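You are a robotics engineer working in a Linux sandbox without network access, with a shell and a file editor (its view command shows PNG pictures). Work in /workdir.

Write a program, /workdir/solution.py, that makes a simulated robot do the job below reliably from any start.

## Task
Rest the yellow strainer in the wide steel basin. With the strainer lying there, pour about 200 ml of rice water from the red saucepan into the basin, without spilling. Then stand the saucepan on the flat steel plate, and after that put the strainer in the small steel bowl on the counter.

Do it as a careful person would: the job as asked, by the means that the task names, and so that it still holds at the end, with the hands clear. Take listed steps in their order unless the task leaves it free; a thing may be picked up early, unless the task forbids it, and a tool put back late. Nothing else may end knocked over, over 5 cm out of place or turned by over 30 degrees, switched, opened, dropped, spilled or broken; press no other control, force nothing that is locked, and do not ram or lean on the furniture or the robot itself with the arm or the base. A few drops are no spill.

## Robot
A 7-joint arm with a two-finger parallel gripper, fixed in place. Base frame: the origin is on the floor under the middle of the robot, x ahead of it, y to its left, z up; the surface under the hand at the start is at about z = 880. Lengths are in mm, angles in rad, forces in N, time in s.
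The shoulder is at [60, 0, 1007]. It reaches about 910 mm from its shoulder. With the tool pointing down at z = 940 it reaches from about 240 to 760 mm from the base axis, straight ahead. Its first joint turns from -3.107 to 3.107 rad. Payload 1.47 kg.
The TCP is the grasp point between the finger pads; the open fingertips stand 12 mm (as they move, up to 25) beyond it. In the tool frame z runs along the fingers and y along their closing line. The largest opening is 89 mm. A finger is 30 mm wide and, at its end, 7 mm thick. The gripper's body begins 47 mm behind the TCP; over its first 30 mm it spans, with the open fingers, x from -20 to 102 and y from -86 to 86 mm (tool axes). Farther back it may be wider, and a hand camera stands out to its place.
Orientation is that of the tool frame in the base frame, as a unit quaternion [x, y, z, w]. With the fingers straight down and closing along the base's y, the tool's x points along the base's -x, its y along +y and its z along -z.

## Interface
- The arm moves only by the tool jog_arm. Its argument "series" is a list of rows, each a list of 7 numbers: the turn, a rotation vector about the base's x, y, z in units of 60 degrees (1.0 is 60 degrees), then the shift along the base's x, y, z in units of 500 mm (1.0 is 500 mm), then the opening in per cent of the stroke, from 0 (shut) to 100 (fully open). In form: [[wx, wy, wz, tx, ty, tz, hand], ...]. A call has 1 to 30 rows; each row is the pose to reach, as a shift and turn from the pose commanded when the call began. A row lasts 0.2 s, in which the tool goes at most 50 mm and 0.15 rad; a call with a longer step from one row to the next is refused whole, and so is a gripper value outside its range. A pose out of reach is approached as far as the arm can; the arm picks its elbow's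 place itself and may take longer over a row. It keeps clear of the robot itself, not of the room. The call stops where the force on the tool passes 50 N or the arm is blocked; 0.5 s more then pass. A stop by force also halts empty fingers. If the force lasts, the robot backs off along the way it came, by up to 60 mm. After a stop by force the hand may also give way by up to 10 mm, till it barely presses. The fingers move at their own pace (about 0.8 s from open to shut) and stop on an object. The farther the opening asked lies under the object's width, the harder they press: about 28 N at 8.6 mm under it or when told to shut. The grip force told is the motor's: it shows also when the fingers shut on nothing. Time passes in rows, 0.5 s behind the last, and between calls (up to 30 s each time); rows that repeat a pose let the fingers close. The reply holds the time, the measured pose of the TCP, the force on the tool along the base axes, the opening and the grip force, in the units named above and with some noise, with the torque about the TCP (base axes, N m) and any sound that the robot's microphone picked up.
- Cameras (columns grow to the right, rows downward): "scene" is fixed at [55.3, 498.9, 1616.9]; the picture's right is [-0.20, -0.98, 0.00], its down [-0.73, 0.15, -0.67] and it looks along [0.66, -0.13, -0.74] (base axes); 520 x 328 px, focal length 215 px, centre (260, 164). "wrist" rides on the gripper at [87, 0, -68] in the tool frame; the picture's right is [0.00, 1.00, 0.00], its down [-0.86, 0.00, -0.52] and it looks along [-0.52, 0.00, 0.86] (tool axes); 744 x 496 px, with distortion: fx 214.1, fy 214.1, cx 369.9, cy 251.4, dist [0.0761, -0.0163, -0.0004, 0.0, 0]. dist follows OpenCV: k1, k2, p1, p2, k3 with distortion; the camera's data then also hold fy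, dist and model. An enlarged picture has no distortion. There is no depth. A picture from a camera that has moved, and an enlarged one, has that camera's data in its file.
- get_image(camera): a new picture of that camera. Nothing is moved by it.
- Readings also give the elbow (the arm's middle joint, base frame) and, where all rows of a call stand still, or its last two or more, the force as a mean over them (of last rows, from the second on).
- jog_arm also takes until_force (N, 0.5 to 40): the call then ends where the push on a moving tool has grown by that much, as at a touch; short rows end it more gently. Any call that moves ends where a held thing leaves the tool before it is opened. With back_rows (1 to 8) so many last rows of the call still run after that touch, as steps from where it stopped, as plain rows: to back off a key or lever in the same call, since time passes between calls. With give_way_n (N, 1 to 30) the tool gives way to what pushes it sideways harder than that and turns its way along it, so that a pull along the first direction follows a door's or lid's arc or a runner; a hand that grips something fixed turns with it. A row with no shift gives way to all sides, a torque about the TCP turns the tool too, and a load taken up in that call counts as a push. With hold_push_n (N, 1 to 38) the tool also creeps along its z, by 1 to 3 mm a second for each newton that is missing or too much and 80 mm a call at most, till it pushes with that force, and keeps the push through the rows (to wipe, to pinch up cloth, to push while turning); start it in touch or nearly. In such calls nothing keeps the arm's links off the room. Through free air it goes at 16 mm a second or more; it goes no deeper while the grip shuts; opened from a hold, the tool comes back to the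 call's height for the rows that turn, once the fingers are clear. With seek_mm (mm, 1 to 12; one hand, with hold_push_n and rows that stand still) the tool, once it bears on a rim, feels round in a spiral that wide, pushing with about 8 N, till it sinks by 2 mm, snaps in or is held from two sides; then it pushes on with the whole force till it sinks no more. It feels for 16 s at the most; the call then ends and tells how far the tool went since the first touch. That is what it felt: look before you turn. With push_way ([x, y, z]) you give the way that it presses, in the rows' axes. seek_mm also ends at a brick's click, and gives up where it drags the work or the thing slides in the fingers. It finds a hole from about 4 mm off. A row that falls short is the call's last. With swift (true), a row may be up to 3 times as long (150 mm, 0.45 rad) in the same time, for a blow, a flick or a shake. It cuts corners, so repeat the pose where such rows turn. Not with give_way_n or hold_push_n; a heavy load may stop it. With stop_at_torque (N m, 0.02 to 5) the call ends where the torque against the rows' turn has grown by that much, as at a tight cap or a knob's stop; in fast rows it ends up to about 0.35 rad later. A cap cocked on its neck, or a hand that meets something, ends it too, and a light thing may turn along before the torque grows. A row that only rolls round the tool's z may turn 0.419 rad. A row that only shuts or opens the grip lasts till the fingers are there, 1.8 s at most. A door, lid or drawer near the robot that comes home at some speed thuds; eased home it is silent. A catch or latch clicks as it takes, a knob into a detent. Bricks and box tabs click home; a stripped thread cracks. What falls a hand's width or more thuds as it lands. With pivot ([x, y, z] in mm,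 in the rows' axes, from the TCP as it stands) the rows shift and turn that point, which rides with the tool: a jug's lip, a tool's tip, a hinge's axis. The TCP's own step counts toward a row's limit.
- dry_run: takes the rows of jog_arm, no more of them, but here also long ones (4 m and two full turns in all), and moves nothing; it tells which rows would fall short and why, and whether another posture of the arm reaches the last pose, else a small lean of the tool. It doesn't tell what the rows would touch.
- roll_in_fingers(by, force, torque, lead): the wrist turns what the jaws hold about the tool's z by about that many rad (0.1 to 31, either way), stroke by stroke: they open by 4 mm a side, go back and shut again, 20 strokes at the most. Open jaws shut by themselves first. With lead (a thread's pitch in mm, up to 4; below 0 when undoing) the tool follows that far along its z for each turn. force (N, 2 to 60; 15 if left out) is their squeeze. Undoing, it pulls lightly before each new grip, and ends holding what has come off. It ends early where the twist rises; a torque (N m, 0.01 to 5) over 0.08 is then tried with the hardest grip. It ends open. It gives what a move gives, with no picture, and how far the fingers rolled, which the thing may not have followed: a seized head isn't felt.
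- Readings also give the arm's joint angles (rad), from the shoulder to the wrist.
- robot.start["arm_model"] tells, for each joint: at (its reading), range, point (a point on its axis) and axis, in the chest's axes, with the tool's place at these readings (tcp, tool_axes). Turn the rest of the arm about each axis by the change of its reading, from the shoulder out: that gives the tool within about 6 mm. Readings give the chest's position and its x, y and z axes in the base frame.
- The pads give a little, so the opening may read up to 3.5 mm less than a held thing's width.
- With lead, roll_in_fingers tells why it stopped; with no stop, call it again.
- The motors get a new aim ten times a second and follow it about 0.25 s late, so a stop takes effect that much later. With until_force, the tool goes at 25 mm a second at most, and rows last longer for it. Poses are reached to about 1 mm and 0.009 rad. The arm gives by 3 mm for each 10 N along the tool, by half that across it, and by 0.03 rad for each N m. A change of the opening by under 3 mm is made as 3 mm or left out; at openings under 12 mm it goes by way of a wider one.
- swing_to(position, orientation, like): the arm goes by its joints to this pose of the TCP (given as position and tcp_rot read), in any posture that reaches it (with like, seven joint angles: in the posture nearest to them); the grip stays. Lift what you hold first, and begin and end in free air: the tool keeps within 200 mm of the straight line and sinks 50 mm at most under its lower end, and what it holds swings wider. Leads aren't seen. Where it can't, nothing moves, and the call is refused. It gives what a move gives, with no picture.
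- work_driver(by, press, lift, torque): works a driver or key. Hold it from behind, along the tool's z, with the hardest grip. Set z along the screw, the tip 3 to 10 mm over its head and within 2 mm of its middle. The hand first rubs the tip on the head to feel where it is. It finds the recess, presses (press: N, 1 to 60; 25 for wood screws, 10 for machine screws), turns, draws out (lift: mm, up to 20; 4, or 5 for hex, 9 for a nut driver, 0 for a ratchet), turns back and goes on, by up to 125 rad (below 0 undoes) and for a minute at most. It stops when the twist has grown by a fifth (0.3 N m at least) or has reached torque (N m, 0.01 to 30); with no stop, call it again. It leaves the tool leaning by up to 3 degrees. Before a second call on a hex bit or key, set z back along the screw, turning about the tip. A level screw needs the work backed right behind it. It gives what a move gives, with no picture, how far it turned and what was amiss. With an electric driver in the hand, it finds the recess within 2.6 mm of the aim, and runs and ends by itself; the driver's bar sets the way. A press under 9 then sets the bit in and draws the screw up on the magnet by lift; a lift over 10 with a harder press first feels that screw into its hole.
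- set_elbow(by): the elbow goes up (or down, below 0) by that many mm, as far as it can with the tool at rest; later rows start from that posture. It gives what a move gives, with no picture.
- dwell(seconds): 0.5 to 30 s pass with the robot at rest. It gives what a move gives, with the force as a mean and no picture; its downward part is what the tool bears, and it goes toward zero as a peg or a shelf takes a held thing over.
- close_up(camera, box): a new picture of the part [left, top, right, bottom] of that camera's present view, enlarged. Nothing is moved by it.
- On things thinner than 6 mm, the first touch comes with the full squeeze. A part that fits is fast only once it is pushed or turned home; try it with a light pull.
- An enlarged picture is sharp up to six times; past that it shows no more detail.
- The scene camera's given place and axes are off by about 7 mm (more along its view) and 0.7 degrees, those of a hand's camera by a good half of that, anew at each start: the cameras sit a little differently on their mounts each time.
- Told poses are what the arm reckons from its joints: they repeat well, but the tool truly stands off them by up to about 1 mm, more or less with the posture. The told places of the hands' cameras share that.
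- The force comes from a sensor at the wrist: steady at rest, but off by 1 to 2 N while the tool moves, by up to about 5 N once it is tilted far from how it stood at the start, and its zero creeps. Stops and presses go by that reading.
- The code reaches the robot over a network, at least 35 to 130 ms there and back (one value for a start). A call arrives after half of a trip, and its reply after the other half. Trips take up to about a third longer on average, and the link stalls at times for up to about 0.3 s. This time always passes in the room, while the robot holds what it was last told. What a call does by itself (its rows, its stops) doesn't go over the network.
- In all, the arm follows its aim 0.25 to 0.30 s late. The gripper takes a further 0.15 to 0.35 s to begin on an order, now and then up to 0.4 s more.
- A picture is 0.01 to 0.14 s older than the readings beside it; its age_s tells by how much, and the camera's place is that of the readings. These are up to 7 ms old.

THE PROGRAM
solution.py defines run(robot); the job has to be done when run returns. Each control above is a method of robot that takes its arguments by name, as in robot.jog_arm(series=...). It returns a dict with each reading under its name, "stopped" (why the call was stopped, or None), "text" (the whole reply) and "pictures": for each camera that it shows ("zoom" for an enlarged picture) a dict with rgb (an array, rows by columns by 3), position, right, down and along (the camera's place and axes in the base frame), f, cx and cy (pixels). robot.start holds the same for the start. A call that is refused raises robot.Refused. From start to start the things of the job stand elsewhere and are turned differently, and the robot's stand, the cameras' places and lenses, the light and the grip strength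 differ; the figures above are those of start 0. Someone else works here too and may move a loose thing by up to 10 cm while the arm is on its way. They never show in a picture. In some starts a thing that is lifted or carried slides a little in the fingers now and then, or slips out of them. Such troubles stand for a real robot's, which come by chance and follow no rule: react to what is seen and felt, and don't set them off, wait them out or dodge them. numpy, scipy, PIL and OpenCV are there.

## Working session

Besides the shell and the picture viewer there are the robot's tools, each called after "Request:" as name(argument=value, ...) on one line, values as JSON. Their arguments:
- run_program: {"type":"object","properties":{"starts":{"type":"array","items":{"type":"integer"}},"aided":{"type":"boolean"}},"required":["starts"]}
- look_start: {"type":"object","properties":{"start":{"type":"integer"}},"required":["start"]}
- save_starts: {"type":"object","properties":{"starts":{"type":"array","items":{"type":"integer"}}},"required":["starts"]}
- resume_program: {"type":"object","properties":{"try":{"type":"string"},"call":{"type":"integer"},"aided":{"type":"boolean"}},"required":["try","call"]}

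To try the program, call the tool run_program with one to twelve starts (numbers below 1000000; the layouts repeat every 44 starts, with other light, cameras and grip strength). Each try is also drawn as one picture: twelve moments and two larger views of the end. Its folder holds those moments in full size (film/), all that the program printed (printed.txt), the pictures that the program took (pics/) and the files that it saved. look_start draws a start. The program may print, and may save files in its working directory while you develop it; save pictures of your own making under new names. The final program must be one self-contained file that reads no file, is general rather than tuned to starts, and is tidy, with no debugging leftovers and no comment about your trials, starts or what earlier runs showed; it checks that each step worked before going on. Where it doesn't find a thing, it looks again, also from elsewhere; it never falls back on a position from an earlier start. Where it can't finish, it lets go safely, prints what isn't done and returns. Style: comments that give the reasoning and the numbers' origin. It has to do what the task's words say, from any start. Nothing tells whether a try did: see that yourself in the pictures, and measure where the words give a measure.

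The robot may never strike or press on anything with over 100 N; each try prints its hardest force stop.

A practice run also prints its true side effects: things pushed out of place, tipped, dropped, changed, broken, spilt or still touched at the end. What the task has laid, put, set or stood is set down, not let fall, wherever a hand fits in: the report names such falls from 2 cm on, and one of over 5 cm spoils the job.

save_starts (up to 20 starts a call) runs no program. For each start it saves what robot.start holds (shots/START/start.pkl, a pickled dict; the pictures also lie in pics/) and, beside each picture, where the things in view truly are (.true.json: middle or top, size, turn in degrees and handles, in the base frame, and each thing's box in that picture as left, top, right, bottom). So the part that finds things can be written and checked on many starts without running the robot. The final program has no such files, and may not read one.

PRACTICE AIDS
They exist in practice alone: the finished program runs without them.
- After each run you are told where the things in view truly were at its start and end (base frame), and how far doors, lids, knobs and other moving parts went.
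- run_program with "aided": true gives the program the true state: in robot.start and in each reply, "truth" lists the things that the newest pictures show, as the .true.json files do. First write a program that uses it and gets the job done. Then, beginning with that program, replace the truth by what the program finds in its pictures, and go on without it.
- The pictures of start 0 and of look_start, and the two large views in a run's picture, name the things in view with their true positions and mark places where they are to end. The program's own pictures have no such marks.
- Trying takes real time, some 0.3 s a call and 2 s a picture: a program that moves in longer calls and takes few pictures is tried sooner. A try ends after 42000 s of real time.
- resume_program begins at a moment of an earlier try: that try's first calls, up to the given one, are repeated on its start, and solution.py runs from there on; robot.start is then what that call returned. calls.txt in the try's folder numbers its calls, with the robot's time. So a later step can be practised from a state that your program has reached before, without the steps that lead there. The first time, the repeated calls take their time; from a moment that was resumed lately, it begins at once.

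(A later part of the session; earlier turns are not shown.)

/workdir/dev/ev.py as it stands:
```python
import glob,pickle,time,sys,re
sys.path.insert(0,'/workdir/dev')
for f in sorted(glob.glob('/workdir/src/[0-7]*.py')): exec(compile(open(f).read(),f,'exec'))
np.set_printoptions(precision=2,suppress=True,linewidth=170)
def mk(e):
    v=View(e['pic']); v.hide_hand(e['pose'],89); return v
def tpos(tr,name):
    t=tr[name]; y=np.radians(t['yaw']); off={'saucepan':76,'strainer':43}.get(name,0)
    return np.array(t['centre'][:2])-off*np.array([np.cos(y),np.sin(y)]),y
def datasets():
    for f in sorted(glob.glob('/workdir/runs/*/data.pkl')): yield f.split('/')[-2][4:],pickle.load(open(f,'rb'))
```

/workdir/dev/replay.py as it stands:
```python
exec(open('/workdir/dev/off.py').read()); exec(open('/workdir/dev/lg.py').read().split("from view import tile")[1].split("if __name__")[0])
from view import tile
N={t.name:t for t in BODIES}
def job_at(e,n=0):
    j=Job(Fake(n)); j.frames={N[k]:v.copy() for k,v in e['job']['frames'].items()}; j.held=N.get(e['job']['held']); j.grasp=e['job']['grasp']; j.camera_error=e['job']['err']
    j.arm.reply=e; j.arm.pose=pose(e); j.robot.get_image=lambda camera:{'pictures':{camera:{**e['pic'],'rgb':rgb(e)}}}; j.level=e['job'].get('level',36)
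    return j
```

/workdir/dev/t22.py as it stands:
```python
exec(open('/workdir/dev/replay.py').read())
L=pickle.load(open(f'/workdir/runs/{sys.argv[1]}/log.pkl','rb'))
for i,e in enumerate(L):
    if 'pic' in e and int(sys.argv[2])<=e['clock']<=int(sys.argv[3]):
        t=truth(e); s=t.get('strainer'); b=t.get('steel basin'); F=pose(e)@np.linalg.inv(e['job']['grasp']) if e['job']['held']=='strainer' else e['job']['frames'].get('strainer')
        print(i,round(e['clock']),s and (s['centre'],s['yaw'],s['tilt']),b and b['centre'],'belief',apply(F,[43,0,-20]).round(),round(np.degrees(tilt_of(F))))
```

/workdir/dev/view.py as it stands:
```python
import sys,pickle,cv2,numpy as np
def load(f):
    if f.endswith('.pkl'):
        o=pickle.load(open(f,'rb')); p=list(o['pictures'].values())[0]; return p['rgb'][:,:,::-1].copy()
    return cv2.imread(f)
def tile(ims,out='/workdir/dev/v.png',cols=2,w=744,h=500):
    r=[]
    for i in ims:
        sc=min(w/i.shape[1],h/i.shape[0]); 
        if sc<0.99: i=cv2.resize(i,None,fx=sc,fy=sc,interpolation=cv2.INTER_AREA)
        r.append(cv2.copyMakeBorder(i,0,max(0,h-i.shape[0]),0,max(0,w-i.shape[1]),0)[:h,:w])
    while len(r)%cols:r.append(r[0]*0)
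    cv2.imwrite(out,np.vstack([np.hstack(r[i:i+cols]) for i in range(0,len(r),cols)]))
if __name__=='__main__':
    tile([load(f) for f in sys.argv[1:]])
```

Request:
run_program(starts=[484,535,591,637,683,729,774,820,865,910,926,973], aided=true)

```text
start 484: the program ran to its end; ended at 266 s after 154 calls; force stops 0; side effects: none; picture: runs/029_start484/film.png
truly, at the start (base frame, mm): strainer middle [392.0, -404.0, 900.0], turned 110.0 degrees; steel basin middle [420.0, -96.0, 919.0], turned 165.0 degrees; saucepan middle [742.0, 85.0, 922.0], turned -15.0 degrees; steel plate middle [533.0, 353.0, 890.0], turned 82.0 degrees; steel bowl middle [664.0, -235.0, 906.0], turned -175.0 degrees
truly, at the end (base frame, mm): strainer middle [646.0, -254.0, 917.0], turned -135.0 degrees; steel basin middle [420.0, -96.0, 919.0], turned 165.0 degrees; saucepan middle [536.0, 277.0, 926.0], turned -88.0 degrees; steel plate middle [533.0, 353.0, 890.0], turned 82.0 degrees; steel bowl middle [664.0, -235.0, 906.0], turned -175.0 degrees; steel tumbler middle [785.0, -285.0, 928.0], turned -90.0 degrees; spray button middle [810.0, -435.0, 1039.0], slid to -0.0 (shut 0.0, open 6.0); spray head middle [810.0, -435.0, 957.0], turned -90.0 degrees; spray bottle middle [810.0, -435.0, 947.0], turned -90.0 degrees; teaspoon middle [580.0, -475.0, 887.0], turned 7.0 degrees; funnel middle [915.0, -200.0, 921.0], turned -50.0 degrees; jar lid middle [980.0, -305.0, 982.0], turned -90.0 degrees
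truly, parts that move: kitchen scale tare button slides from 0 (shut) to 2 (open) mm: -0 at the start, -0 to -0 on the way, -0 at the end; dial turns from 0 (shut) to 355 (open) degrees: 0 at the start, 0 to 0 on the way, 0 at the end; spray button slides from 0 (shut) to 6 (open) mm: -0 at the start, -0 to -0 on the way, -0 at the end
  STOP ['jog', 'follow', 'go', 'go'] stopped in row 6: the held thing left the tool; the commanded pose is now the measured one
44:str phi-0 r133 tw180 lean-20 w25.2 | 51:slid 22mm 6deg | 96:sau phi-115 r72 tw156 lean-1 w4.8 | 112:slid 16mm 2deg | L35.3 832g | tip40.6 | L22.4 610g | 158:sau phi-115 r73 tw155 lean-0 w6.0 | 208:slid 19mm 5deg | 208:str phi0 r136 tw180 lean-40 w25.2 | 210:TROUBLE a move ended early (stopped in row 6: the held thing left the tool; th | 232:slid 19mm 5deg | 232:str phi0 r134 tw180 lean-25 w25.2 | poured 213 end 265

start 535: the program ran to its end; ended at 270 s after 162 calls; force stops 0; side effects: none; picture: runs/029_start535/film.png
truly, at the start (base frame, mm): strainer middle [303.0, -497.0, 900.0], turned -37.0 degrees; steel basin middle [341.0, -154.0, 919.0], turned -31.0 degrees; saucepan middle [719.0, 286.0, 922.0], turned 99.0 degrees; steel plate middle [399.0, 298.0, 890.0], turned 58.0 degrees; steel bowl middle [749.0, 4.0, 906.0], turned 109.0 degrees
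truly, at the end (base frame, mm): strainer middle [732.0, 34.0, 917.0], turned 120.0 degrees; steel basin middle [341.0, -154.0, 919.0], turned -31.0 degrees; saucepan middle [336.0, 260.0, 926.0], turned -150.0 degrees; steel plate middle [399.0, 298.0, 890.0], turned 58.0 degrees; steel bowl middle [749.0, 4.0, 906.0], turned 109.0 degrees; steel tumbler middle [785.0, -285.0, 928.0], turned -90.0 degrees; funnel middle [915.0, -200.0, 921.0], turned -50.0 degrees
truly, parts that move: dial turns from 0 (shut) to 355 (open) degrees: 0 at the start, 0 to 0 on the way, 0 at the end; top drawer unit drawer slides from 0 (shut) to 475 (open) mm: 0 at the start, 0 to 0 on the way, 0 at the end; second drawer unit drawer slides from 0 (shut) to 475 (open) mm: 0 at the start, 0 to 0 on the way, 0 at the end; kitchen scale tare button slides from 0 (shut) to 2 (open) mm: -0 at the start, -0 to -0 on the way, -0 at the end; spray button slides from 0 (shut) to 6 (open) mm: -0 at the start, -0 to -0 on the way, -0 at the end
  STOP ['jog', 'feel', 'take', 'lay_strainer'] stopped in row 13: the force on the tool changed by as much as was asked; the commanded po
42:TROUBLE the fingers missed the strainer | 81:str phi-0 r127 tw0 lean-20 w25.2 | afar4 | 139:sau phi90 r71 tw-180 lean-1 w5.8 | L36.0 840g | tip40.4 | L24.6 622g | 194:sau phi90 r72 tw-180 lean-0 w5.0 | 237:str phi0 r133 tw180 lean-20 w25.2 | poured 199 end 270

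start 591: the program ran to its end; ended at 245 s after 138 calls; force stops 0; side effects: none; picture: runs/029_start591/film.png
truly, at the start (base frame, mm): strainer middle [384.0, -449.0, 900.0], turned -133.0 degrees; steel basin middle [361.0, -144.0, 919.0], turned 174.0 degrees; saucepan middle [601.0, 139.0, 922.0], turned 17.0 degrees; steel plate middle [523.0, 445.0, 890.0], turned 50.0 degrees; steel bowl middle [636.0, -210.0, 906.0], turned -23.0 degrees
truly, at the end (base frame, mm): strainer middle [613.0, -232.0, 917.0], turned -135.0 degrees; steel basin middle [361.0, -144.0, 919.0], turned 174.0 degrees; saucepan middle [468.0, 497.0, 926.0], turned 135.0 degrees; steel plate middle [523.0, 445.0, 890.0], turned 50.0 degrees; steel bowl middle [636.0, -210.0, 906.0], turned -23.0 degrees; steel tumbler middle [785.0, -235.0, 928.0], turned -90.0 degrees; spray head middle [810.0, -385.0, 957.0], turned -90.0 degrees; teaspoon middle [580.0, -425.0, 887.0], turned 7.0 degrees; spray bottle middle [810.0, -385.0, 947.0], turned -90.0 degrees; comb middle [600.0, -495.0, 882.0], turned -4.0 degrees; funnel middle [915.0, -150.0, 921.0], turned -50.0 degrees; top drawer unit drawer middle [452.0, -125.0, 755.0], slid to 0.0 (shut 0.0, open 475.0)
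truly, parts that move: ceramic hot plate heat dial turns from 210 (shut) to 0 (open) degrees: 210 at the start, 210 to 210 on the way, 210 at the end; top drawer unit drawer slides from 0 (shut) to 475 (open) mm: 0 at the start, 0 to 0 on the way, 0 at the end; second drawer unit drawer slides from 0 (shut) to 475 (open) mm: 0 at the start, 0 to 0 on the way, 0 at the end; kitchen scale tare button slides from 0 (shut) to 2 (open) mm: -0 at the start, -0 to -0 on the way, -0 at the end; spray button slides from 0 (shut) to 6 (open) mm: -0 at the start, -0 to -0 on the way, -0 at the end; dial turns from 0 (shut) to 355 (open) degrees: 0 at the start, 0 to 0 on the way, 0 at the end
47:str phi-0 r133 tw180 lean-20 w25.3 | 98:sau phi90 r72 tw-0 lean-0 w5.5 | L35.4 773g | tip40.1 | L24.1 563g | 153:sau phi90 r72 tw-0 lean-0 w5.3 | 211:str phi0 r133 tw180 lean-20 w25.3 | poured 194 end 245

start 637: the program ran to its end; ended at 246 s after 137 calls; force stops 0; side effects: none; picture: runs/029_start637/film.png
truly, at the start (base frame, mm): strainer middle [360.0, -417.0, 900.0], turned 50.0 degrees; steel basin middle [415.0, -96.0, 919.0], turned -176.0 degrees; saucepan middle [444.0, 170.0, 922.0], turned 180.0 degrees; steel plate middle [676.0, 390.0, 890.0], turned -92.0 degrees; steel bowl middle [738.0, -75.0, 906.0], turned 154.0 degrees
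truly, at the end (base frame, mm): strainer middle [722.0, -106.0, 917.0], turned -120.0 degrees; steel basin middle [415.0, -96.0, 919.0], turned -176.0 degrees; saucepan middle [612.0, 429.0, 926.0], turned 150.0 degrees; steel plate middle [676.0, 390.0, 890.0], turned -92.0 degrees; steel bowl middle [738.0, -75.0, 906.0], turned 154.0 degrees; steel tumbler middle [785.0, -235.0, 928.0], turned -90.0 degrees; funnel middle [915.0, -150.0, 921.0], turned -50.0 degrees; spray button middle [810.0, -385.0, 1039.0], slid to -0.0 (shut 0.0, open 6.0); spray head middle [810.0, -385.0, 957.0], turned -90.0 degrees; jar lid middle [980.0, -255.0, 982.0], turned -90.0 degrees; spray bottle middle [810.0, -385.0, 947.0], turned -90.0 degrees; rice jar middle [980.0, -255.0, 933.0], turned -90.0 degrees
truly, parts that move: top drawer unit drawer slides from 0 (shut) to 475 (open) mm: 0 at the start, 0 to 0 on the way, 0 at the end; dial turns from 0 (shut) to 355 (open) degrees: 0 at the start, 0 to 0 on the way, 0 at the end; second drawer unit drawer slides from 0 (shut) to 475 (open) mm: 0 at the start, 0 to 0 on the way, 0 at the end; kitchen scale tare button slides from 0 (shut) to 2 (open) mm: -0 at the start, -0 to -0 on the way, -0 at the end; spray button slides from 0 (shut) to 6 (open) mm: -0 at the start, -0 to -0 on the way, -0 at the end
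  196 loc rainer [416. -97. 932.] h120 t17 err 5 0 t18
47:str phi0 r133 tw180 lean-20 w25.3 | 101:sau phi90 r71 tw-179 lean-0 w5.8 | L35.7 856g | tip40.5 | L24.1 626g | 150:sau phi90 r70 tw-179 lean-0 w5.8 | 210:str phi0 r133 tw180 lean-20 w25.3 | poured 230 end 246

start 683: the program ran to its end; ended at 263 s after 150 calls; force stops 0; side effects: none; picture: runs/029_start683/film.png
truly, at the start (base frame, mm): strainer middle [674.0, -182.0, 900.0], turned -57.0 degrees; steel basin middle [350.0, 204.0, 919.0], turned 74.0 degrees; saucepan middle [408.0, 637.0, 922.0], turned -17.0 degrees; steel plate middle [6.0, 613.0, 890.0], turned -129.0 degrees; steel bowl middle [609.0, 372.0, 906.0], turned -179.0 degrees
truly, at the end (base frame, mm): strainer middle [619.0, 339.0, 917.0], turned -75.0 degrees; steel basin middle [350.0, 204.0, 919.0], turned 74.0 degrees; saucepan middle [43.0, 549.0, 926.0], turned -60.0 degrees; steel plate middle [6.0, 613.0, 890.0], turned -129.0 degrees; steel bowl middle [609.0, 372.0, 906.0], turned -179.0 degrees; steel tumbler middle [792.0, 389.0, 928.0], turned -45.0 degrees; spray head middle [916.0, 301.0, 957.0], turned -45.0 degrees; funnel middle [824.0, 541.0, 921.0], turned -5.0 degrees; spray bottle middle [916.0, 301.0, 947.0], turned -45.0 degrees; teaspoon middle [781.0, 110.0, 887.0], turned 52.0 degrees
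truly, parts that move: ceramic hot plate heat dial turns from 210 (shut) to 0 (open) degrees: 210 at the start, 210 to 210 on the way, 210 at the end; top drawer unit drawer slides from 0 (shut) to 475 (open) mm: 0 at the start, 0 to 0 on the way, 0 at the end; kitchen scale tare button slides from 0 (shut) to 2 (open) mm: -0 at the start, -0 to -0 on the way, -0 at the end; dial turns from 0 (shut) to 355 (open) degrees: 0 at the start, 0 to 0 on the way, 0 at the end
52:str phi0 r127 tw0 lean-20 w25.2 | afar4 | 113:sau phi-90 r72 tw-179 lean-0 w5.7 | L37.0 840g | tip39.9 | L25.9 634g | 172:sau phi-90 r70 tw-180 lean-0 w5.2 | 223:str phi-0 r135 tw180 lean-35 w25.2 | 240:slid 13mm 4deg | poured 191 end 263

start 729: the program ran to its end; ended at 233 s after 141 calls; force stops 0; side effects: none; picture: runs/029_start729/film.png
truly, at the start (base frame, mm): strainer middle [661.0, 249.0, 900.0], turned -159.0 degrees; steel basin middle [371.0, 279.0, 919.0], turned 153.0 degrees; saucepan middle [264.0, 505.0, 922.0], turned -135.0 degrees; steel plate middle [150.0, 726.0, 890.0], turned -17.0 degrees; steel bowl middle [535.0, 615.0, 906.0], turned 163.0 degrees
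truly, at the end (base frame, mm): strainer middle [535.0, 582.0, 917.0], turned -90.0 degrees; steel basin middle [371.0, 279.0, 919.0], turned 153.0 degrees; saucepan middle [97.0, 671.0, 926.0], turned -135.0 degrees; steel plate middle [150.0, 726.0, 890.0], turned -17.0 degrees; steel bowl middle [535.0, 615.0, 906.0], turned 163.0 degrees; steel tumbler middle [792.0, 460.0, 928.0], turned -45.0 degrees
truly, parts that move: dial turns from 0 (shut) to 355 (open) degrees: 0 at the start, 0 to 0 on the way, 0 at the end; top drawer unit drawer slides from 0 (shut) to 475 (open) mm: 0 at the start, 0 to 0 on the way, 0 at the end; kitchen scale tare button slides from 0 (shut) to 2 (open) mm: -0 at the start, -0 to -0 on the way, -0 at the end; spray button slides from 0 (shut) to 6 (open) mm: -0 at the start, -0 to -0 on the way, -0 at the end
   98 loc rainer [374. 281. 933.] h-165 t17 err 5 0 t18
45:str phi-0 r133 tw180 lean-20 w25.2 | 93:sau phi60 r71 tw150 lean-0 w4.8 | L33.7 846g | tip41.3 | L21.2 628g | 145:sau phi60 r71 tw150 lean-0 w4.8 | 202:str phi0 r133 tw180 lean-20 w25.2 | poured 208 end 232

start 774: the program ran to its end; ended at 239 s after 141 calls; force stops 0; side effects: none; picture: runs/029_start774/film.png
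truly, at the start (base frame, mm): strainer middle [380.0, -415.0, 900.0], turned -116.0 degrees; steel basin middle [504.0, -172.0, 919.0], turned -9.0 degrees; saucepan middle [544.0, 70.0, 922.0], turned 180.0 degrees; steel plate middle [440.0, 468.0, 890.0], turned -103.0 degrees; steel bowl middle [744.0, -150.0, 906.0], turned 55.0 degrees
truly, at the end (base frame, mm): strainer middle [736.0, -118.0, 917.0], turned 105.0 degrees; steel basin middle [504.0, -172.0, 919.0], turned -9.0 degrees; saucepan middle [400.0, 404.0, 926.0], turned -123.0 degrees; steel plate middle [440.0, 468.0, 890.0], turned -103.0 degrees; steel bowl middle [744.0, -150.0, 906.0], turned 55.0 degrees; steel tumbler middle [885.0, -335.0, 928.0], turned -90.0 degrees
truly, parts that move: top drawer unit drawer slides from 0 (shut) to 475 (open) mm: 0 at the start, 0 to 0 on the way, 0 at the end; second drawer unit drawer slides from 0 (shut) to 475 (open) mm: 0 at the start, 0 to 0 on the way, 0 at the end
46:str phi-0 r133 tw180 lean-20 w25.2 | 99:sau phi60 r72 tw150 lean-0 w4.9 | L35.8 779g | tip40.4 | L24.3 540g | 148:sau phi60 r72 tw151 lean-0 w4.9 | 200:str phi0 r133 tw180 lean-20 w25.2 | poured 239 end 239

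start 820: the program ran to its end; ended at 230 s after 144 calls; force stops 0; side effects: none; picture: runs/029_start820/film.png
truly, at the start (base frame, mm): strainer middle [523.0, -336.0, 900.0], turned 145.0 degrees; steel basin middle [525.0, -45.0, 919.0], turned 165.0 degrees; saucepan middle [422.0, 238.0, 922.0], turned 176.0 degrees; steel plate middle [364.0, 472.0, 890.0], turned 99.0 degrees; steel bowl middle [789.0, -91.0, 906.0], turned -110.0 degrees
truly, at the end (base frame, mm): strainer middle [773.0, -63.0, 917.0], turned 120.0 degrees; steel basin middle [525.0, -45.0, 919.0], turned 165.0 degrees; saucepan middle [299.0, 433.0, 926.0], turned -150.0 degrees; steel plate middle [364.0, 472.0, 890.0], turned 99.0 degrees; steel bowl middle [789.0, -91.0, 906.0], turned -110.0 degrees; steel tumbler middle [835.0, -285.0, 928.0], turned -90.0 degrees; funnel middle [965.0, -200.0, 921.0], turned -50.0 degrees; spray button middle [860.0, -435.0, 1039.0], slid to -0.0 (shut 0.0, open 6.0); spray head middle [860.0, -435.0, 957.0], turned -90.0 degrees; jar lid middle [1030.0, -305.0, 982.0], turned -90.0 degrees
truly, parts that move: top drawer unit drawer slides from 0 (shut) to 475 (open) mm: 0 at the start, 0 to 0 on the way, 0 at the end; second drawer unit drawer slides from 0 (shut) to 475 (open) mm: 0 at the start, 0 to 0 on the way, 0 at the end; kitchen scale tare button slides from 0 (shut) to 2 (open) mm: -0 at the start, -0 to -0 on the way, -0 at the end; spray button slides from 0 (shut) to 6 (open) mm: -0 at the start, -0 to -0 on the way, -0 at the end
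36:gone ainer | 52:str phi-0 r133 tw180 lean-20 w25.2 | 97:sau phi90 r72 tw180 lean-0 w5.6 | L35.7 830g | tip40.4 | L22.7 622g | 146:sau phi90 r72 tw180 lean-0 w5.2 | 194:str phi0 r133 tw180 lean-20 w25.2 | poured 206 end 230

start 865: the program ran to its end; ended at 344 s after 191 calls; force stops 0; side effects: none; picture: runs/029_start865/film.png
truly, at the start (base frame, mm): strainer middle [518.0, -13.0, 900.0], turned 62.0 degrees; steel basin middle [380.0, 168.0, 919.0], turned 55.0 degrees; saucepan middle [400.0, 598.0, 922.0], turned -38.0 degrees; steel plate middle [9.0, 528.0, 890.0], turned -171.0 degrees; steel bowl middle [686.0, 291.0, 906.0], turned 134.0 degrees
truly, at the end (base frame, mm): steel basin middle [380.0, 169.0, 919.0], turned 54.0 degrees; saucepan middle [400.0, 598.0, 922.0], turned -38.0 degrees; steel plate middle [9.0, 528.0, 890.0], turned -171.0 degrees; steel bowl middle [686.0, 291.0, 906.0], turned 134.0 degrees; teaspoon middle [781.0, 110.0, 887.0], turned 52.0 degrees
truly, parts that move: top drawer unit drawer slides from 0 (shut) to 475 (open) mm: 0 at the start, 0 to 0 on the way, 0 at the end; spray button slides from 0 (shut) to 6 (open) mm: -0 at the start, -0 to -0 on the way, -0 at the end; dial turns from 0 (shut) to 355 (open) degrees: 0 at the start, 0 to 0 on the way, 0 at the end
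  STOP ['jog', 'follow', 'go', 'go'] stopped in row 17: the held thing left the tool; the commanded pose is now the measured on
  SOUND ['jog', 'follow', 'go', 'go'] ['heard: thud']
  SOUND ['rest', 'recover', 'attempt', '_run_code'] ['heard: thud']
Stopped because the strainer is not to be seen. Not done: rest the strainer in the basin; pour the rice water; stand the saucepan on the plate; put the strainer in the bowl.
46:gone ainer | 64:str phi-0 r130 tw180 lean-0 w25.2 | 70:TROUBLE a move ended early (stopped in row 17: the held thing left the tool; t | no ainer | no ainer | no ainer | no ainer | 110:TROUBLE the strainer is not to be seen | no ainer | no ainer | no ainer | no ainer | 164:TROUBLE the strainer is not to be seen | no ainer | no ainer | no ainer | no ainer | 197:TROUBLE the strainer is not to be seen | no ainer | no ainer | no ainer | no ainer | 251:TROUBLE the strainer is not to be seen | no ainer | no ainer | no ainer | no ainer | 284:TROUBLE the strainer is not to be seen | no ainer | no ainer | no ainer | no ainer | 338:TROUBLE the strainer is not to be seen | poured 0 end 344

start 910: the program ran to its end; ended at 240 s after 138 calls; force stops 0; side effects: none; picture: runs/029_start910/film.png
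truly, at the start (base frame, mm): strainer middle [652.0, -78.0, 900.0], turned 43.0 degrees; steel basin middle [530.0, 139.0, 919.0], turned -63.0 degrees; saucepan middle [335.0, 363.0, 922.0], turned -135.0 degrees; steel plate middle [236.0, 586.0, 890.0], turned 27.0 degrees; steel bowl middle [631.0, 573.0, 906.0], turned 136.0 degrees
truly, at the end (base frame, mm): strainer middle [607.0, 551.0, 917.0], turned -136.0 degrees; steel basin middle [530.0, 139.0, 919.0], turned -63.0 degrees; saucepan middle [183.0, 531.0, 926.0], turned -135.0 degrees; steel plate middle [236.0, 586.0, 890.0], turned 27.0 degrees; steel bowl middle [631.0, 573.0, 906.0], turned 136.0 degrees; steel tumbler middle [863.0, 319.0, 928.0], turned -45.0 degrees
truly, parts that move: dial turns from 0 (shut) to 355 (open) degrees: 0 at the start, 0 to 0 on the way, 0 at the end; kitchen scale tare button slides from 0 (shut) to 2 (open) mm: -0 at the start, -0 to -0 on the way, -0 at the end; spray button slides from 0 (shut) to 6 (open) mm: -0 at the start, -0 to -0 on the way, -0 at the end
51:str phi0 r130 tw180 lean0 w25.3 | 104:sau phi90 r72 tw-180 lean-0 w5.8 | L35.7 822g | tip40.4 | L22.8 608g | 158:sau phi90 r72 tw180 lean-0 w5.8 | 217:str phi0 r133 tw180 lean-20 w25.3 | poured 209 end 240

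start 926: the program ran to its end; ended at 251 s after 145 calls; force stops 0; side effects: none; picture: runs/029_start926/film.png
truly, at the start (base frame, mm): strainer middle [637.0, 150.0, 900.0], turned 29.0 degrees; steel basin middle [428.0, 241.0, 919.0], turned 22.0 degrees; saucepan middle [297.0, 443.0, 922.0], turned 41.0 degrees; steel plate middle [140.0, 701.0, 890.0], turned -78.0 degrees; steel bowl middle [568.0, 420.0, 906.0], turned -32.0 degrees
truly, at the end (base frame, mm): strainer middle [576.0, 388.0, 917.0], turned -75.0 degrees; steel basin middle [428.0, 241.0, 919.0], turned 22.0 degrees; saucepan middle [66.0, 722.0, 926.0], turned 165.0 degrees; steel plate middle [140.0, 701.0, 890.0], turned -78.0 degrees; steel bowl middle [568.0, 420.0, 906.0], turned -32.0 degrees; steel tumbler middle [792.0, 389.0, 928.0], turned -45.0 degrees; spray button middle [916.0, 301.0, 1039.0], slid to -0.0 (shut 0.0, open 6.0)
truly, parts that move: spray button slides from 0 (shut) to 6 (open) mm: -0 at the start, -0 to -0 on the way, -0 at the end; dial turns from 0 (shut) to 355 (open) degrees: 0 at the start, 0 to 0 on the way, 0 at the end; kitchen scale tare button slides from 0 (shut) to 2 (open) mm: -0 at the start, -0 to -0 on the way, -0 at the end
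45:str phi0 r127 tw0 lean-20 w25.2 | afar7 | 95:sau phi115 r72 tw25 lean0 w4.8 | L35.5 854g | tip40.3 | L23.0 644g | 149:sau phi115 r71 tw24 lean-0 w4.8 | 214:str phi0 r133 tw180 lean-20 w25.2 | poured 204 end 251

start 973: the program ran to its end; ended at 250 s after 146 calls; force stops 0; side effects: none; picture: runs/029_start973/film.png
truly, at the start (base frame, mm): strainer middle [302.0, -339.0, 900.0], turned 146.0 degrees; steel basin middle [742.0, -497.0, 921.0], turned 104.0 degrees; saucepan middle [444.0, 120.0, 922.0], turned 180.0 degrees; steel plate middle [443.0, 353.0, 890.0], turned -158.0 degrees; steel bowl middle [577.0, -64.0, 906.0], turned -170.0 degrees
truly, at the end (base frame, mm): strainer middle [556.0, -41.0, 917.0], turned 135.0 degrees; steel basin middle [742.0, -497.0, 921.0], turned 104.0 degrees; saucepan middle [499.0, 302.0, 926.0], turned -43.0 degrees; steel plate middle [443.0, 353.0, 890.0], turned -158.0 degrees; steel bowl middle [577.0, -64.0, 906.0], turned -170.0 degrees; steel tumbler middle [785.0, -285.0, 928.0], turned -90.0 degrees; top drawer unit drawer middle [452.0, -175.0, 755.0], slid to 0.0 (shut 0.0, open 475.0)
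truly, parts that move: top drawer unit drawer slides from 0 (shut) to 475 (open) mm: 0 at the start, 0 to 0 on the way, 0 at the end; second drawer unit drawer slides from 0 (shut) to 475 (open) mm: 0 at the start, 0 to 0 on the way, 0 at the end; dial turns from 0 (shut) to 355 (open) degrees: 1 at the start, 1 to 1 on the way, 1 at the end; ceramic hot plate heat dial turns from 210 (shut) to 0 (open) degrees: 210 at the start, 210 to 210 on the way, 210 at the end; kitchen scale tare button slides from 0 (shut) to 2 (open) mm: -0 at the start, -0 to -0 on the way, -0 at the end
  117 loc rainer [ 746. -496.  934.] h166 t19 err 7 1 t19
44:str phi-0 r135 tw180 lean-35 w25.1 | 57:slid 19mm 5deg | 105:slid 10mm 1deg | 105:sau phi-115 r72 tw156 lean-35 w7.9 | L36.2 871g | tip39.6 | L24.3 669g | 162:sau phi-115 r71 tw156 lean-35 w7.6 | 176:slid 14mm 3deg | 219:str phi0 r135 tw180 lean-35 w25.1 | poured 195 end 250
```

```bash
cd /workdir
cat dev/lg.py | tail -15; python3 dev/lg.py 029_start865 40 80; ls runs/029_start865/film
```

```text
def rgb(e): return cv2.imdecode(e['pic']['rgb'],1)
def view(e,hide=True):
    v=View({**e['pic'],'rgb':rgb(e)}); v.correct(e['job']['err'])
    if hide: v.hide_hand(pose(e),e['grip_width'])
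    return v
def pics(L): return [e for e in L if 'pic' in e]
def truth(e): return {t['name']:t for t in e['truth'] or []}
def draw(im,v,P,col=(0,0,255)):
    for u in v.project(P).reshape(-1,2): cv2.circle(im,(int(round(u[0]*16)),int(round(u[1]*16))),16,col,-1,cv2.LINE_AA,4)
def bgr(e): return rgb(e)[...,::-1].copy()
if __name__=='__main__' and len(sys.argv)>1 and sys.argv[0].endswith('lg.py'):
    L=log(sys.argv[1]); a,b=(int(x) for x in sys.argv[2:4]) if len(sys.argv)>3 else (0,9999); n=-1
    for i,e in enumerate(L):
        n+='pic' in e
        if a<=e['clock']<=b: print(i,f"{e['clock']:.0f}",e['call'][:3],n if 'pic' in e else '',[s for s in e['stack'] if s not in('jog','follow')][:2],np.round(e['position']).astype(int),e['grip_width'],e.get('mean force') or e['ft_force'],(e['stopped'] or '')[:30])
18 44 jog  ['go', 'go'] [ 571   85 1035] 47.5 [0.0, -0.3, 0.3] 
19 46 jog  ['go', 'go'] [571  85 982] 47.5 [0.2, -0.2, 0.4] 
20 46 get 6 ['picture', 'glance'] [571  85 982] 47.5 [0.2, -0.2, 0.4] 
21 47 jog  ['go', 'go'] [ 572   85 1035] 47.5 [0.1, -0.8, 0.5] 
22 50 jog  ['go', 'go'] [ 525    8 1199] 47.5 [0.2, 0.1, 0.3] 
23 50 get 7 ['picture', 'glance'] [ 525    8 1199] 47.5 [0.2, 0.1, 0.3] 
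24 54 jog  ['go', 'go'] [ 656   53 1031] 47.5 [0.1, 0.2, -0.2] 
25 55 jog  ['go', 'go'] [656  53 987] 47.5 [0.0, 0.0, 0.0] 
26 55 get 8 ['picture', 'glance'] [656  53 987] 47.5 [0.0, 0.0, 0.0] 
27 59 jog  ['feel', 'take'] [656  53 926] 47.5 [0.0, 0.2, -0.2] 
28 61 jog  ['grip', 'take'] [656  53 927] 25.2 [0.0, 0.14, -0.1] 
29 62 dwe  ['rest', 'take'] [656  53 927] 25.2 [0.01, 0.19, -0.07] 
30 64 jog  ['move', 'take'] [656  53 952] 25.2 [0.1, 0.0, -0.4] 
31 64 get 9 ['picture', 'glance'] [656  53 952] 25.2 [0.1, 0.0, -0.4] 
32 66 jog  ['go', 'go'] [ 655   52 1122] 25.2 [0.3, 0.3, -0.2] 
33 70 jog  ['go', 'go'] [ 435   -2 1176] 0.0 [0.0, 0.1, 0.2] stopped in row 17: the held th
34 72 dwe  ['rest', 'recover'] [ 436   -2 1176] 0.0 [0.17, 0.3, 0.07] 
35 74 jog  ['grip', 'recover'] [ 436   -2 1176] 32.9 [0.18, 0.28, 0.08] 
36 75 jog  ['move', 'recover'] [ 436   -2 1176] 32.9 [0.2, 0.29, 0.07] 
37 76 jog  ['go', 'go'] [ 440   -2 1176] 32.9 [0.2, 0.1, 0.4] 
00_0s.png
01_23s.png
02_44s.png
03_66s.png
04_87s.png
05_112s.png
06_136s.png
07_164s.png
08_197s.png
09_251s.png
10_301s.png
11_344s.png
```

View /workdir/runs/029_start865/film.png

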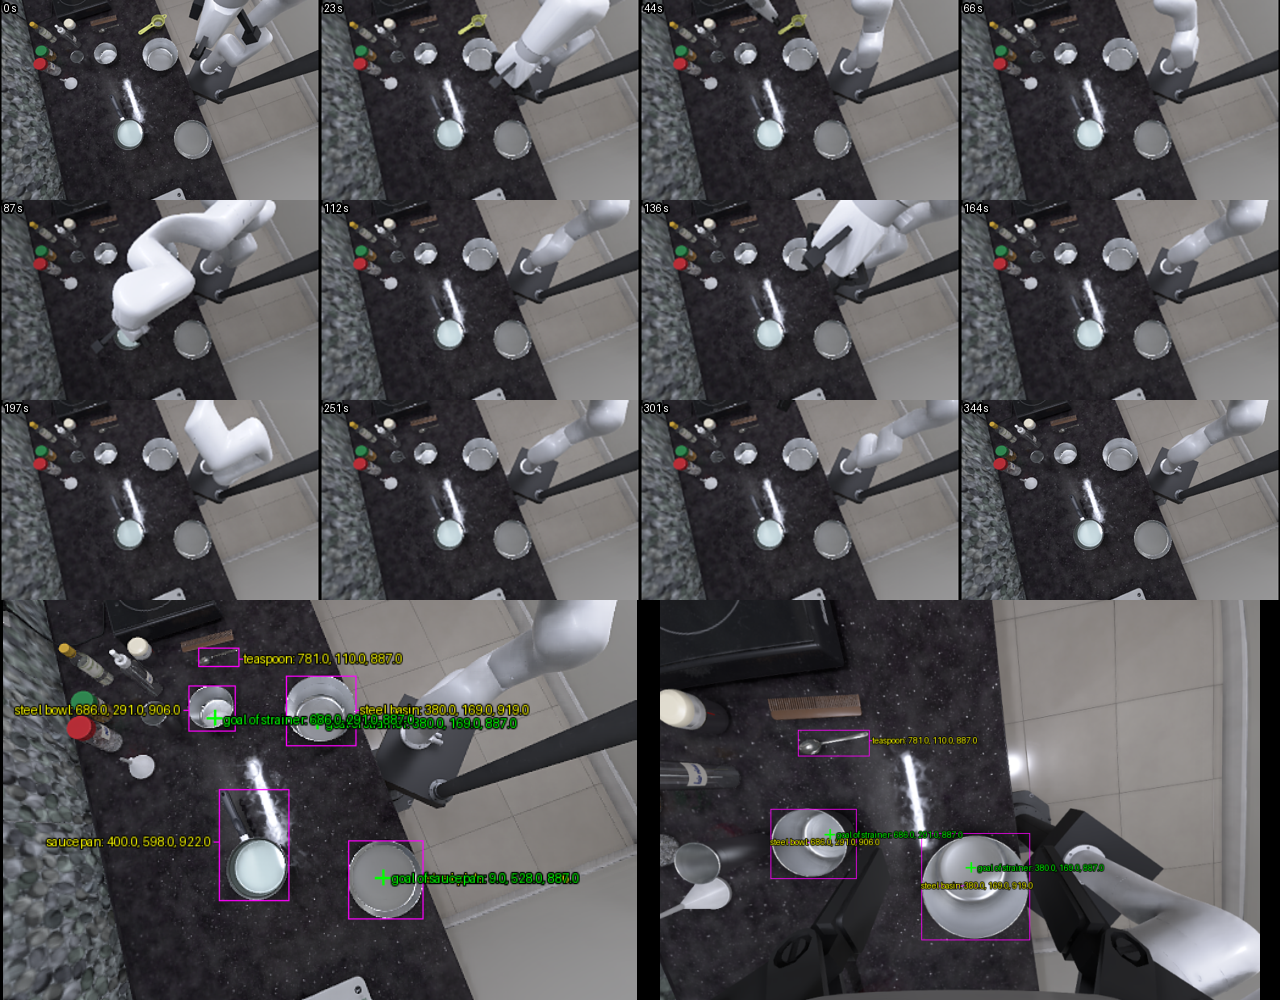

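```bash
cd /workdir; python3 dev/lg.py 029_start535 30 82 | head -40; python3 dev/t22.py 029_start535 25 82; python3 dev/lg.py 029_start484 200 235; python3 dev/t22.py 029_start484 190 240; cat dev/off.py; python3 - <<'P'
import json,glob
for n in range(32):
    d={}
    for f in glob.glob(f'/workdir/shots/{n}/pics/*.true.json'):
        j=json.load(open(f)); j=j if isinstance(j,list) else j.get('things',j)
        for t in j: d[t['name']]=t
    t=d.get('steel tumbler'); print(n,t and (t['centre'][:2],t['yaw']),end='; ')
P
```

```text
12 30 jog  ['go', 'go'] [ 239 -413 1182] 88.9 [0.1, 0.0, 0.2] 
13 31 jog  ['go', 'go'] [ 236 -402 1182] 88.9 [0.4, -0.1, 0.4] 
14 31 get 5 ['picture', 'glance'] [ 236 -402 1182] 88.9 [0.4, -0.1, 0.4] 
15 33 jog  ['grip', 'approach'] [ 236 -402 1182] 48.2 [0.35, -0.07, 0.22] 
16 36 jog  ['go', 'go'] [ 374 -550 1031] 48.2 [0.1, 0.0, 0.2] 
17 37 jog  ['go', 'go'] [ 373 -550  986] 48.2 [0.4, -0.1, 0.6] 
18 37 get 6 ['picture', 'glance'] [ 373 -550  986] 48.2 [0.4, -0.1, 0.6] 
19 40 jog  ['feel', 'take'] [ 373 -551  942] 48.2 [0.6, -0.6, 1.4] stopped in row 13: the force o
20 42 jog  ['move', 'take'] [ 374 -549  986] 48.2 [0.0, 0.5, 0.0] 
21 43 dwe  ['rest', 'recover'] [ 374 -549  986] 48.2 [0.08, 0.15, 0.04] 
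22 45 jog  ['move', 'recover'] [ 374 -549 1030] 48.2 [-0.1, 0.0, -0.1] 
23 47 jog  ['go', 'go'] [ 282 -390 1030] 48.2 [0.1, -0.3, 0.3] 
24 52 jog  ['go', 'go'] [ 489  136 1182] 48.2 [0.0, -0.3, 0.1] 
25 54 jog  ['go', 'go'] [ 659  190 1183] 48.2 [-0.2, -0.3, 0.0] 
26 56 jog  ['grip', 'locate'] [ 659  189 1182] 88.6 [0.01, -0.15, 0.17] 
27 56 get 7 ['picture', 'glance'] [ 659  189 1182] 88.6 [0.0, -0.1, 0.1] 
28 60 jog  ['go', 'go'] [ 489  136 1182] 88.6 [0.1, 0.0, 0.4] 
29 65 jog  ['go', 'go'] [ 243 -410 1181] 88.6 [0.2, -0.2, 0.2] 
30 66 jog  ['go', 'go'] [ 238 -397 1182] 88.6 [0.4, -0.1, 0.1] 
31 66 get 8 ['picture', 'glance'] [ 238 -397 1182] 88.6 [0.4, -0.1, 0.1] 
32 68 jog  ['grip', 'approach'] [ 238 -397 1182] 48.2 [0.37, -0.05, 0.19] 
33 71 jog  ['go', 'go'] [ 392 -602 1034] 48.2 [0.6, 0.0, 0.6] 
34 72 jog  ['go', 'go'] [ 393 -602  981] 48.2 [0.3, 0.2, 0.3] 
35 72 get 9 ['picture', 'glance'] [ 393 -602  981] 48.2 [0.3, 0.2, 0.3] 
36 76 jog  ['feel', 'take'] [ 408 -615  925] 48.2 [0.2, 0.1, 0.2] 
37 78 jog  ['grip', 'take'] [ 408 -615  925] 25.2 [0.28, 0.08, 0.21] 
38 79 dwe  ['rest', 'take'] [ 408 -615  925] 25.2 [0.28, 0.03, 0.19] 
39 81 jog  ['move', 'take'] [ 408 -615  950] 25.2 [0.1, 0.0, 0.0] 
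40 81 get 10 ['picture', 'glance'] [ 408 -615  950] 25.2 [0.1, 0.0, 0.0] 
14 31 ([303.0, -497.0, 900.0], -37.0, 0) [341.0, -154.0, 919.0] belief [ 302. -502.  900.] 1
18 37 ([307.0, -504.0, 900.0], -37.0, 0) [341.0, -154.0, 919.0] belief [ 304. -497.  900.] 0
27 56 ([342.0, -563.0, 900.0], -39.0, 0) [341.0, -154.0, 919.0] belief [ 304. -497.  900.] 0
31 66 ([342.0, -563.0, 900.0], -39.0, 0) [341.0, -154.0, 919.0] belief [ 304. -497.  900.] 0
35 72 ([342.0, -563.0, 900.0], -39.0, 0) [341.0, -154.0, 919.0] belief [ 343. -563.  900.] 1
40 81 ([342.0, -563.0, 925.0], -39.0, 0) [341.0, -154.0, 919.0] belief [ 342. -562.  925.] 1
97 203 jog  ['feel', 'take'] [ 325 -194  978] 48.0 [-0.2, 0.0, 0.4] 
98 205 jog  ['grip', 'take'] [ 326 -194  979] 25.2 [-0.21, -0.06, 0.45] 
99 206 dwe  ['rest', 'take'] [ 326 -194  979] 25.2 [-0.28, -0.07, 0.47] 
100 208 jog  ['move', 'take'] [ 326 -194 1004] 25.2 [-0.3, -0.1, 0.5] 
101 208 get 24 ['picture', 'glance'] [ 326 -194 1004] 25.2 [-0.3, -0.1, 0.5] 
102 210 jog  ['go', 'go'] [ 325 -194 1164] 0.0 [-0.2, -0.1, 0.5] stopped in row 6: the held thi
103 212 dwe  ['rest', 'recover'] [ 325 -194 1164] 0.0 [-0.12, -0.16, 0.38] 
104 213 jog  ['grip', 'recover'] [ 325 -194 1164] 32.8 [-0.15, -0.12, 0.39] 
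105 214 jog  ['move', 'recover'] [ 325 -194 1164] 32.8 [-0.18, -0.1, 0.42] 
106 218 jog  ['go', 'go'] [ 364  -92 1189] 32.8 [-0.1, -0.3, 0.6] 
107 218 get 25 ['picture', 'glance'] [ 364  -92 1189] 32.8 [-0.1, -0.3, 0.6] 
108 220 jog  ['grip', 'approach'] [ 364  -92 1189] 48.0 [-0.29, -0.16, 0.56] 
109 224 jog  ['go', 'go'] [ 324 -210 1056] 48.0 [-0.1, -0.1, 0.6] 
110 224 get 26 ['picture', 'glance'] [ 324 -210 1056] 48.0 [-0.1, -0.1, 0.6] 
111 227 jog  ['feel', 'take'] [ 321 -214  998] 48.0 [0.1, 0.0, 0.7] 
112 228 jog  ['grip', 'take'] [ 321 -214  998] 25.2 [-0.08, 0.01, 0.58] 
113 230 dwe  ['rest', 'take'] [ 321 -214  998] 25.2 [-0.1, 0.04, 0.61] 
114 232 jog  ['move', 'take'] [ 320 -214 1022] 25.2 [-0.2, 0.1, 0.6] 
115 232 get 27 ['picture', 'glance'] [ 320 -214 1022] 25.2 [-0.2, 0.1, 0.6] 
116 234 jog  ['go', 'go'] [ 320 -214 1199] 25.2 [0.0, 0.1, 0.4] 
93 194 ([383.0, -135.0, 927.0], -135.0, 20) [420.0, -96.0, 919.0] belief [ 383. -136.  927.] 19
96 200 ([383.0, -135.0, 927.0], -135.0, 20) [420.0, -96.0, 919.0] belief [ 382. -137.  926.] 19
101 208 ([380.0, -138.0, 941.0], -135.0, 24) [420.0, -96.0, 919.0] belief [ 382. -137.  951.] 18
107 218 ([366.0, -158.0, 934.0], -130.0, 27) [420.0, -96.0, 919.0] belief [ 381. -137.  900.] 0
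110 224 ([366.0, -158.0, 934.0], -130.0, 27) [420.0, -96.0, 919.0] belief [ 365. -161.  934.] 26
115 232 ([364.0, -163.0, 943.0], -130.0, 37) [420.0, -96.0, 919.0] belief [ 365. -161.  959.] 26
118 238 ([584.0, -397.0, 1145.0], 143.0, 9) [420.0, -96.0, 919.0] belief [ 579. -393. 1154.] 1
exec(open('/workdir/dev/ev.py').read())
import json
class Fake:
    class Refused(Exception): pass
    def __init__(s,n): s.start=pickle.load(open(f'/workdir/shots/{n}/start.pkl','rb'))
def truth_of(n):
    tr={}
    for f in glob.glob(f'/workdir/shots/{n}/pics/*.true.json'):
        d=json.load(open(f)); d=d if isinstance(d,list) else d.get('things',d)
        for t in d: tr[t['name']]=t
    return tr
def job_of(n):
    j=Job(Fake(n)); tr=truth_of(n)
    for th in BODIES:
        if th.name not in tr: return None
        p,y=tpos(tr,th.name); j.frames[th]=standing(p,y,COUNTER+(40 if th is STRAINER else 0))
    return j
0 None; 1 None; 2 None; 3 None; 4 None; 5 None; 6 None; 7 None; 8 None; 9 None; 10 None; 11 None; 12 None; 13 None; 14 None; 15 None; 16 None; 17 None; 18 None; 19 None; 20 None; 21 None; 22 None; 23 None; 24 None; 25 None; 26 None; 27 None; 28 None; 29 None; 30 None; 31 None; 
```

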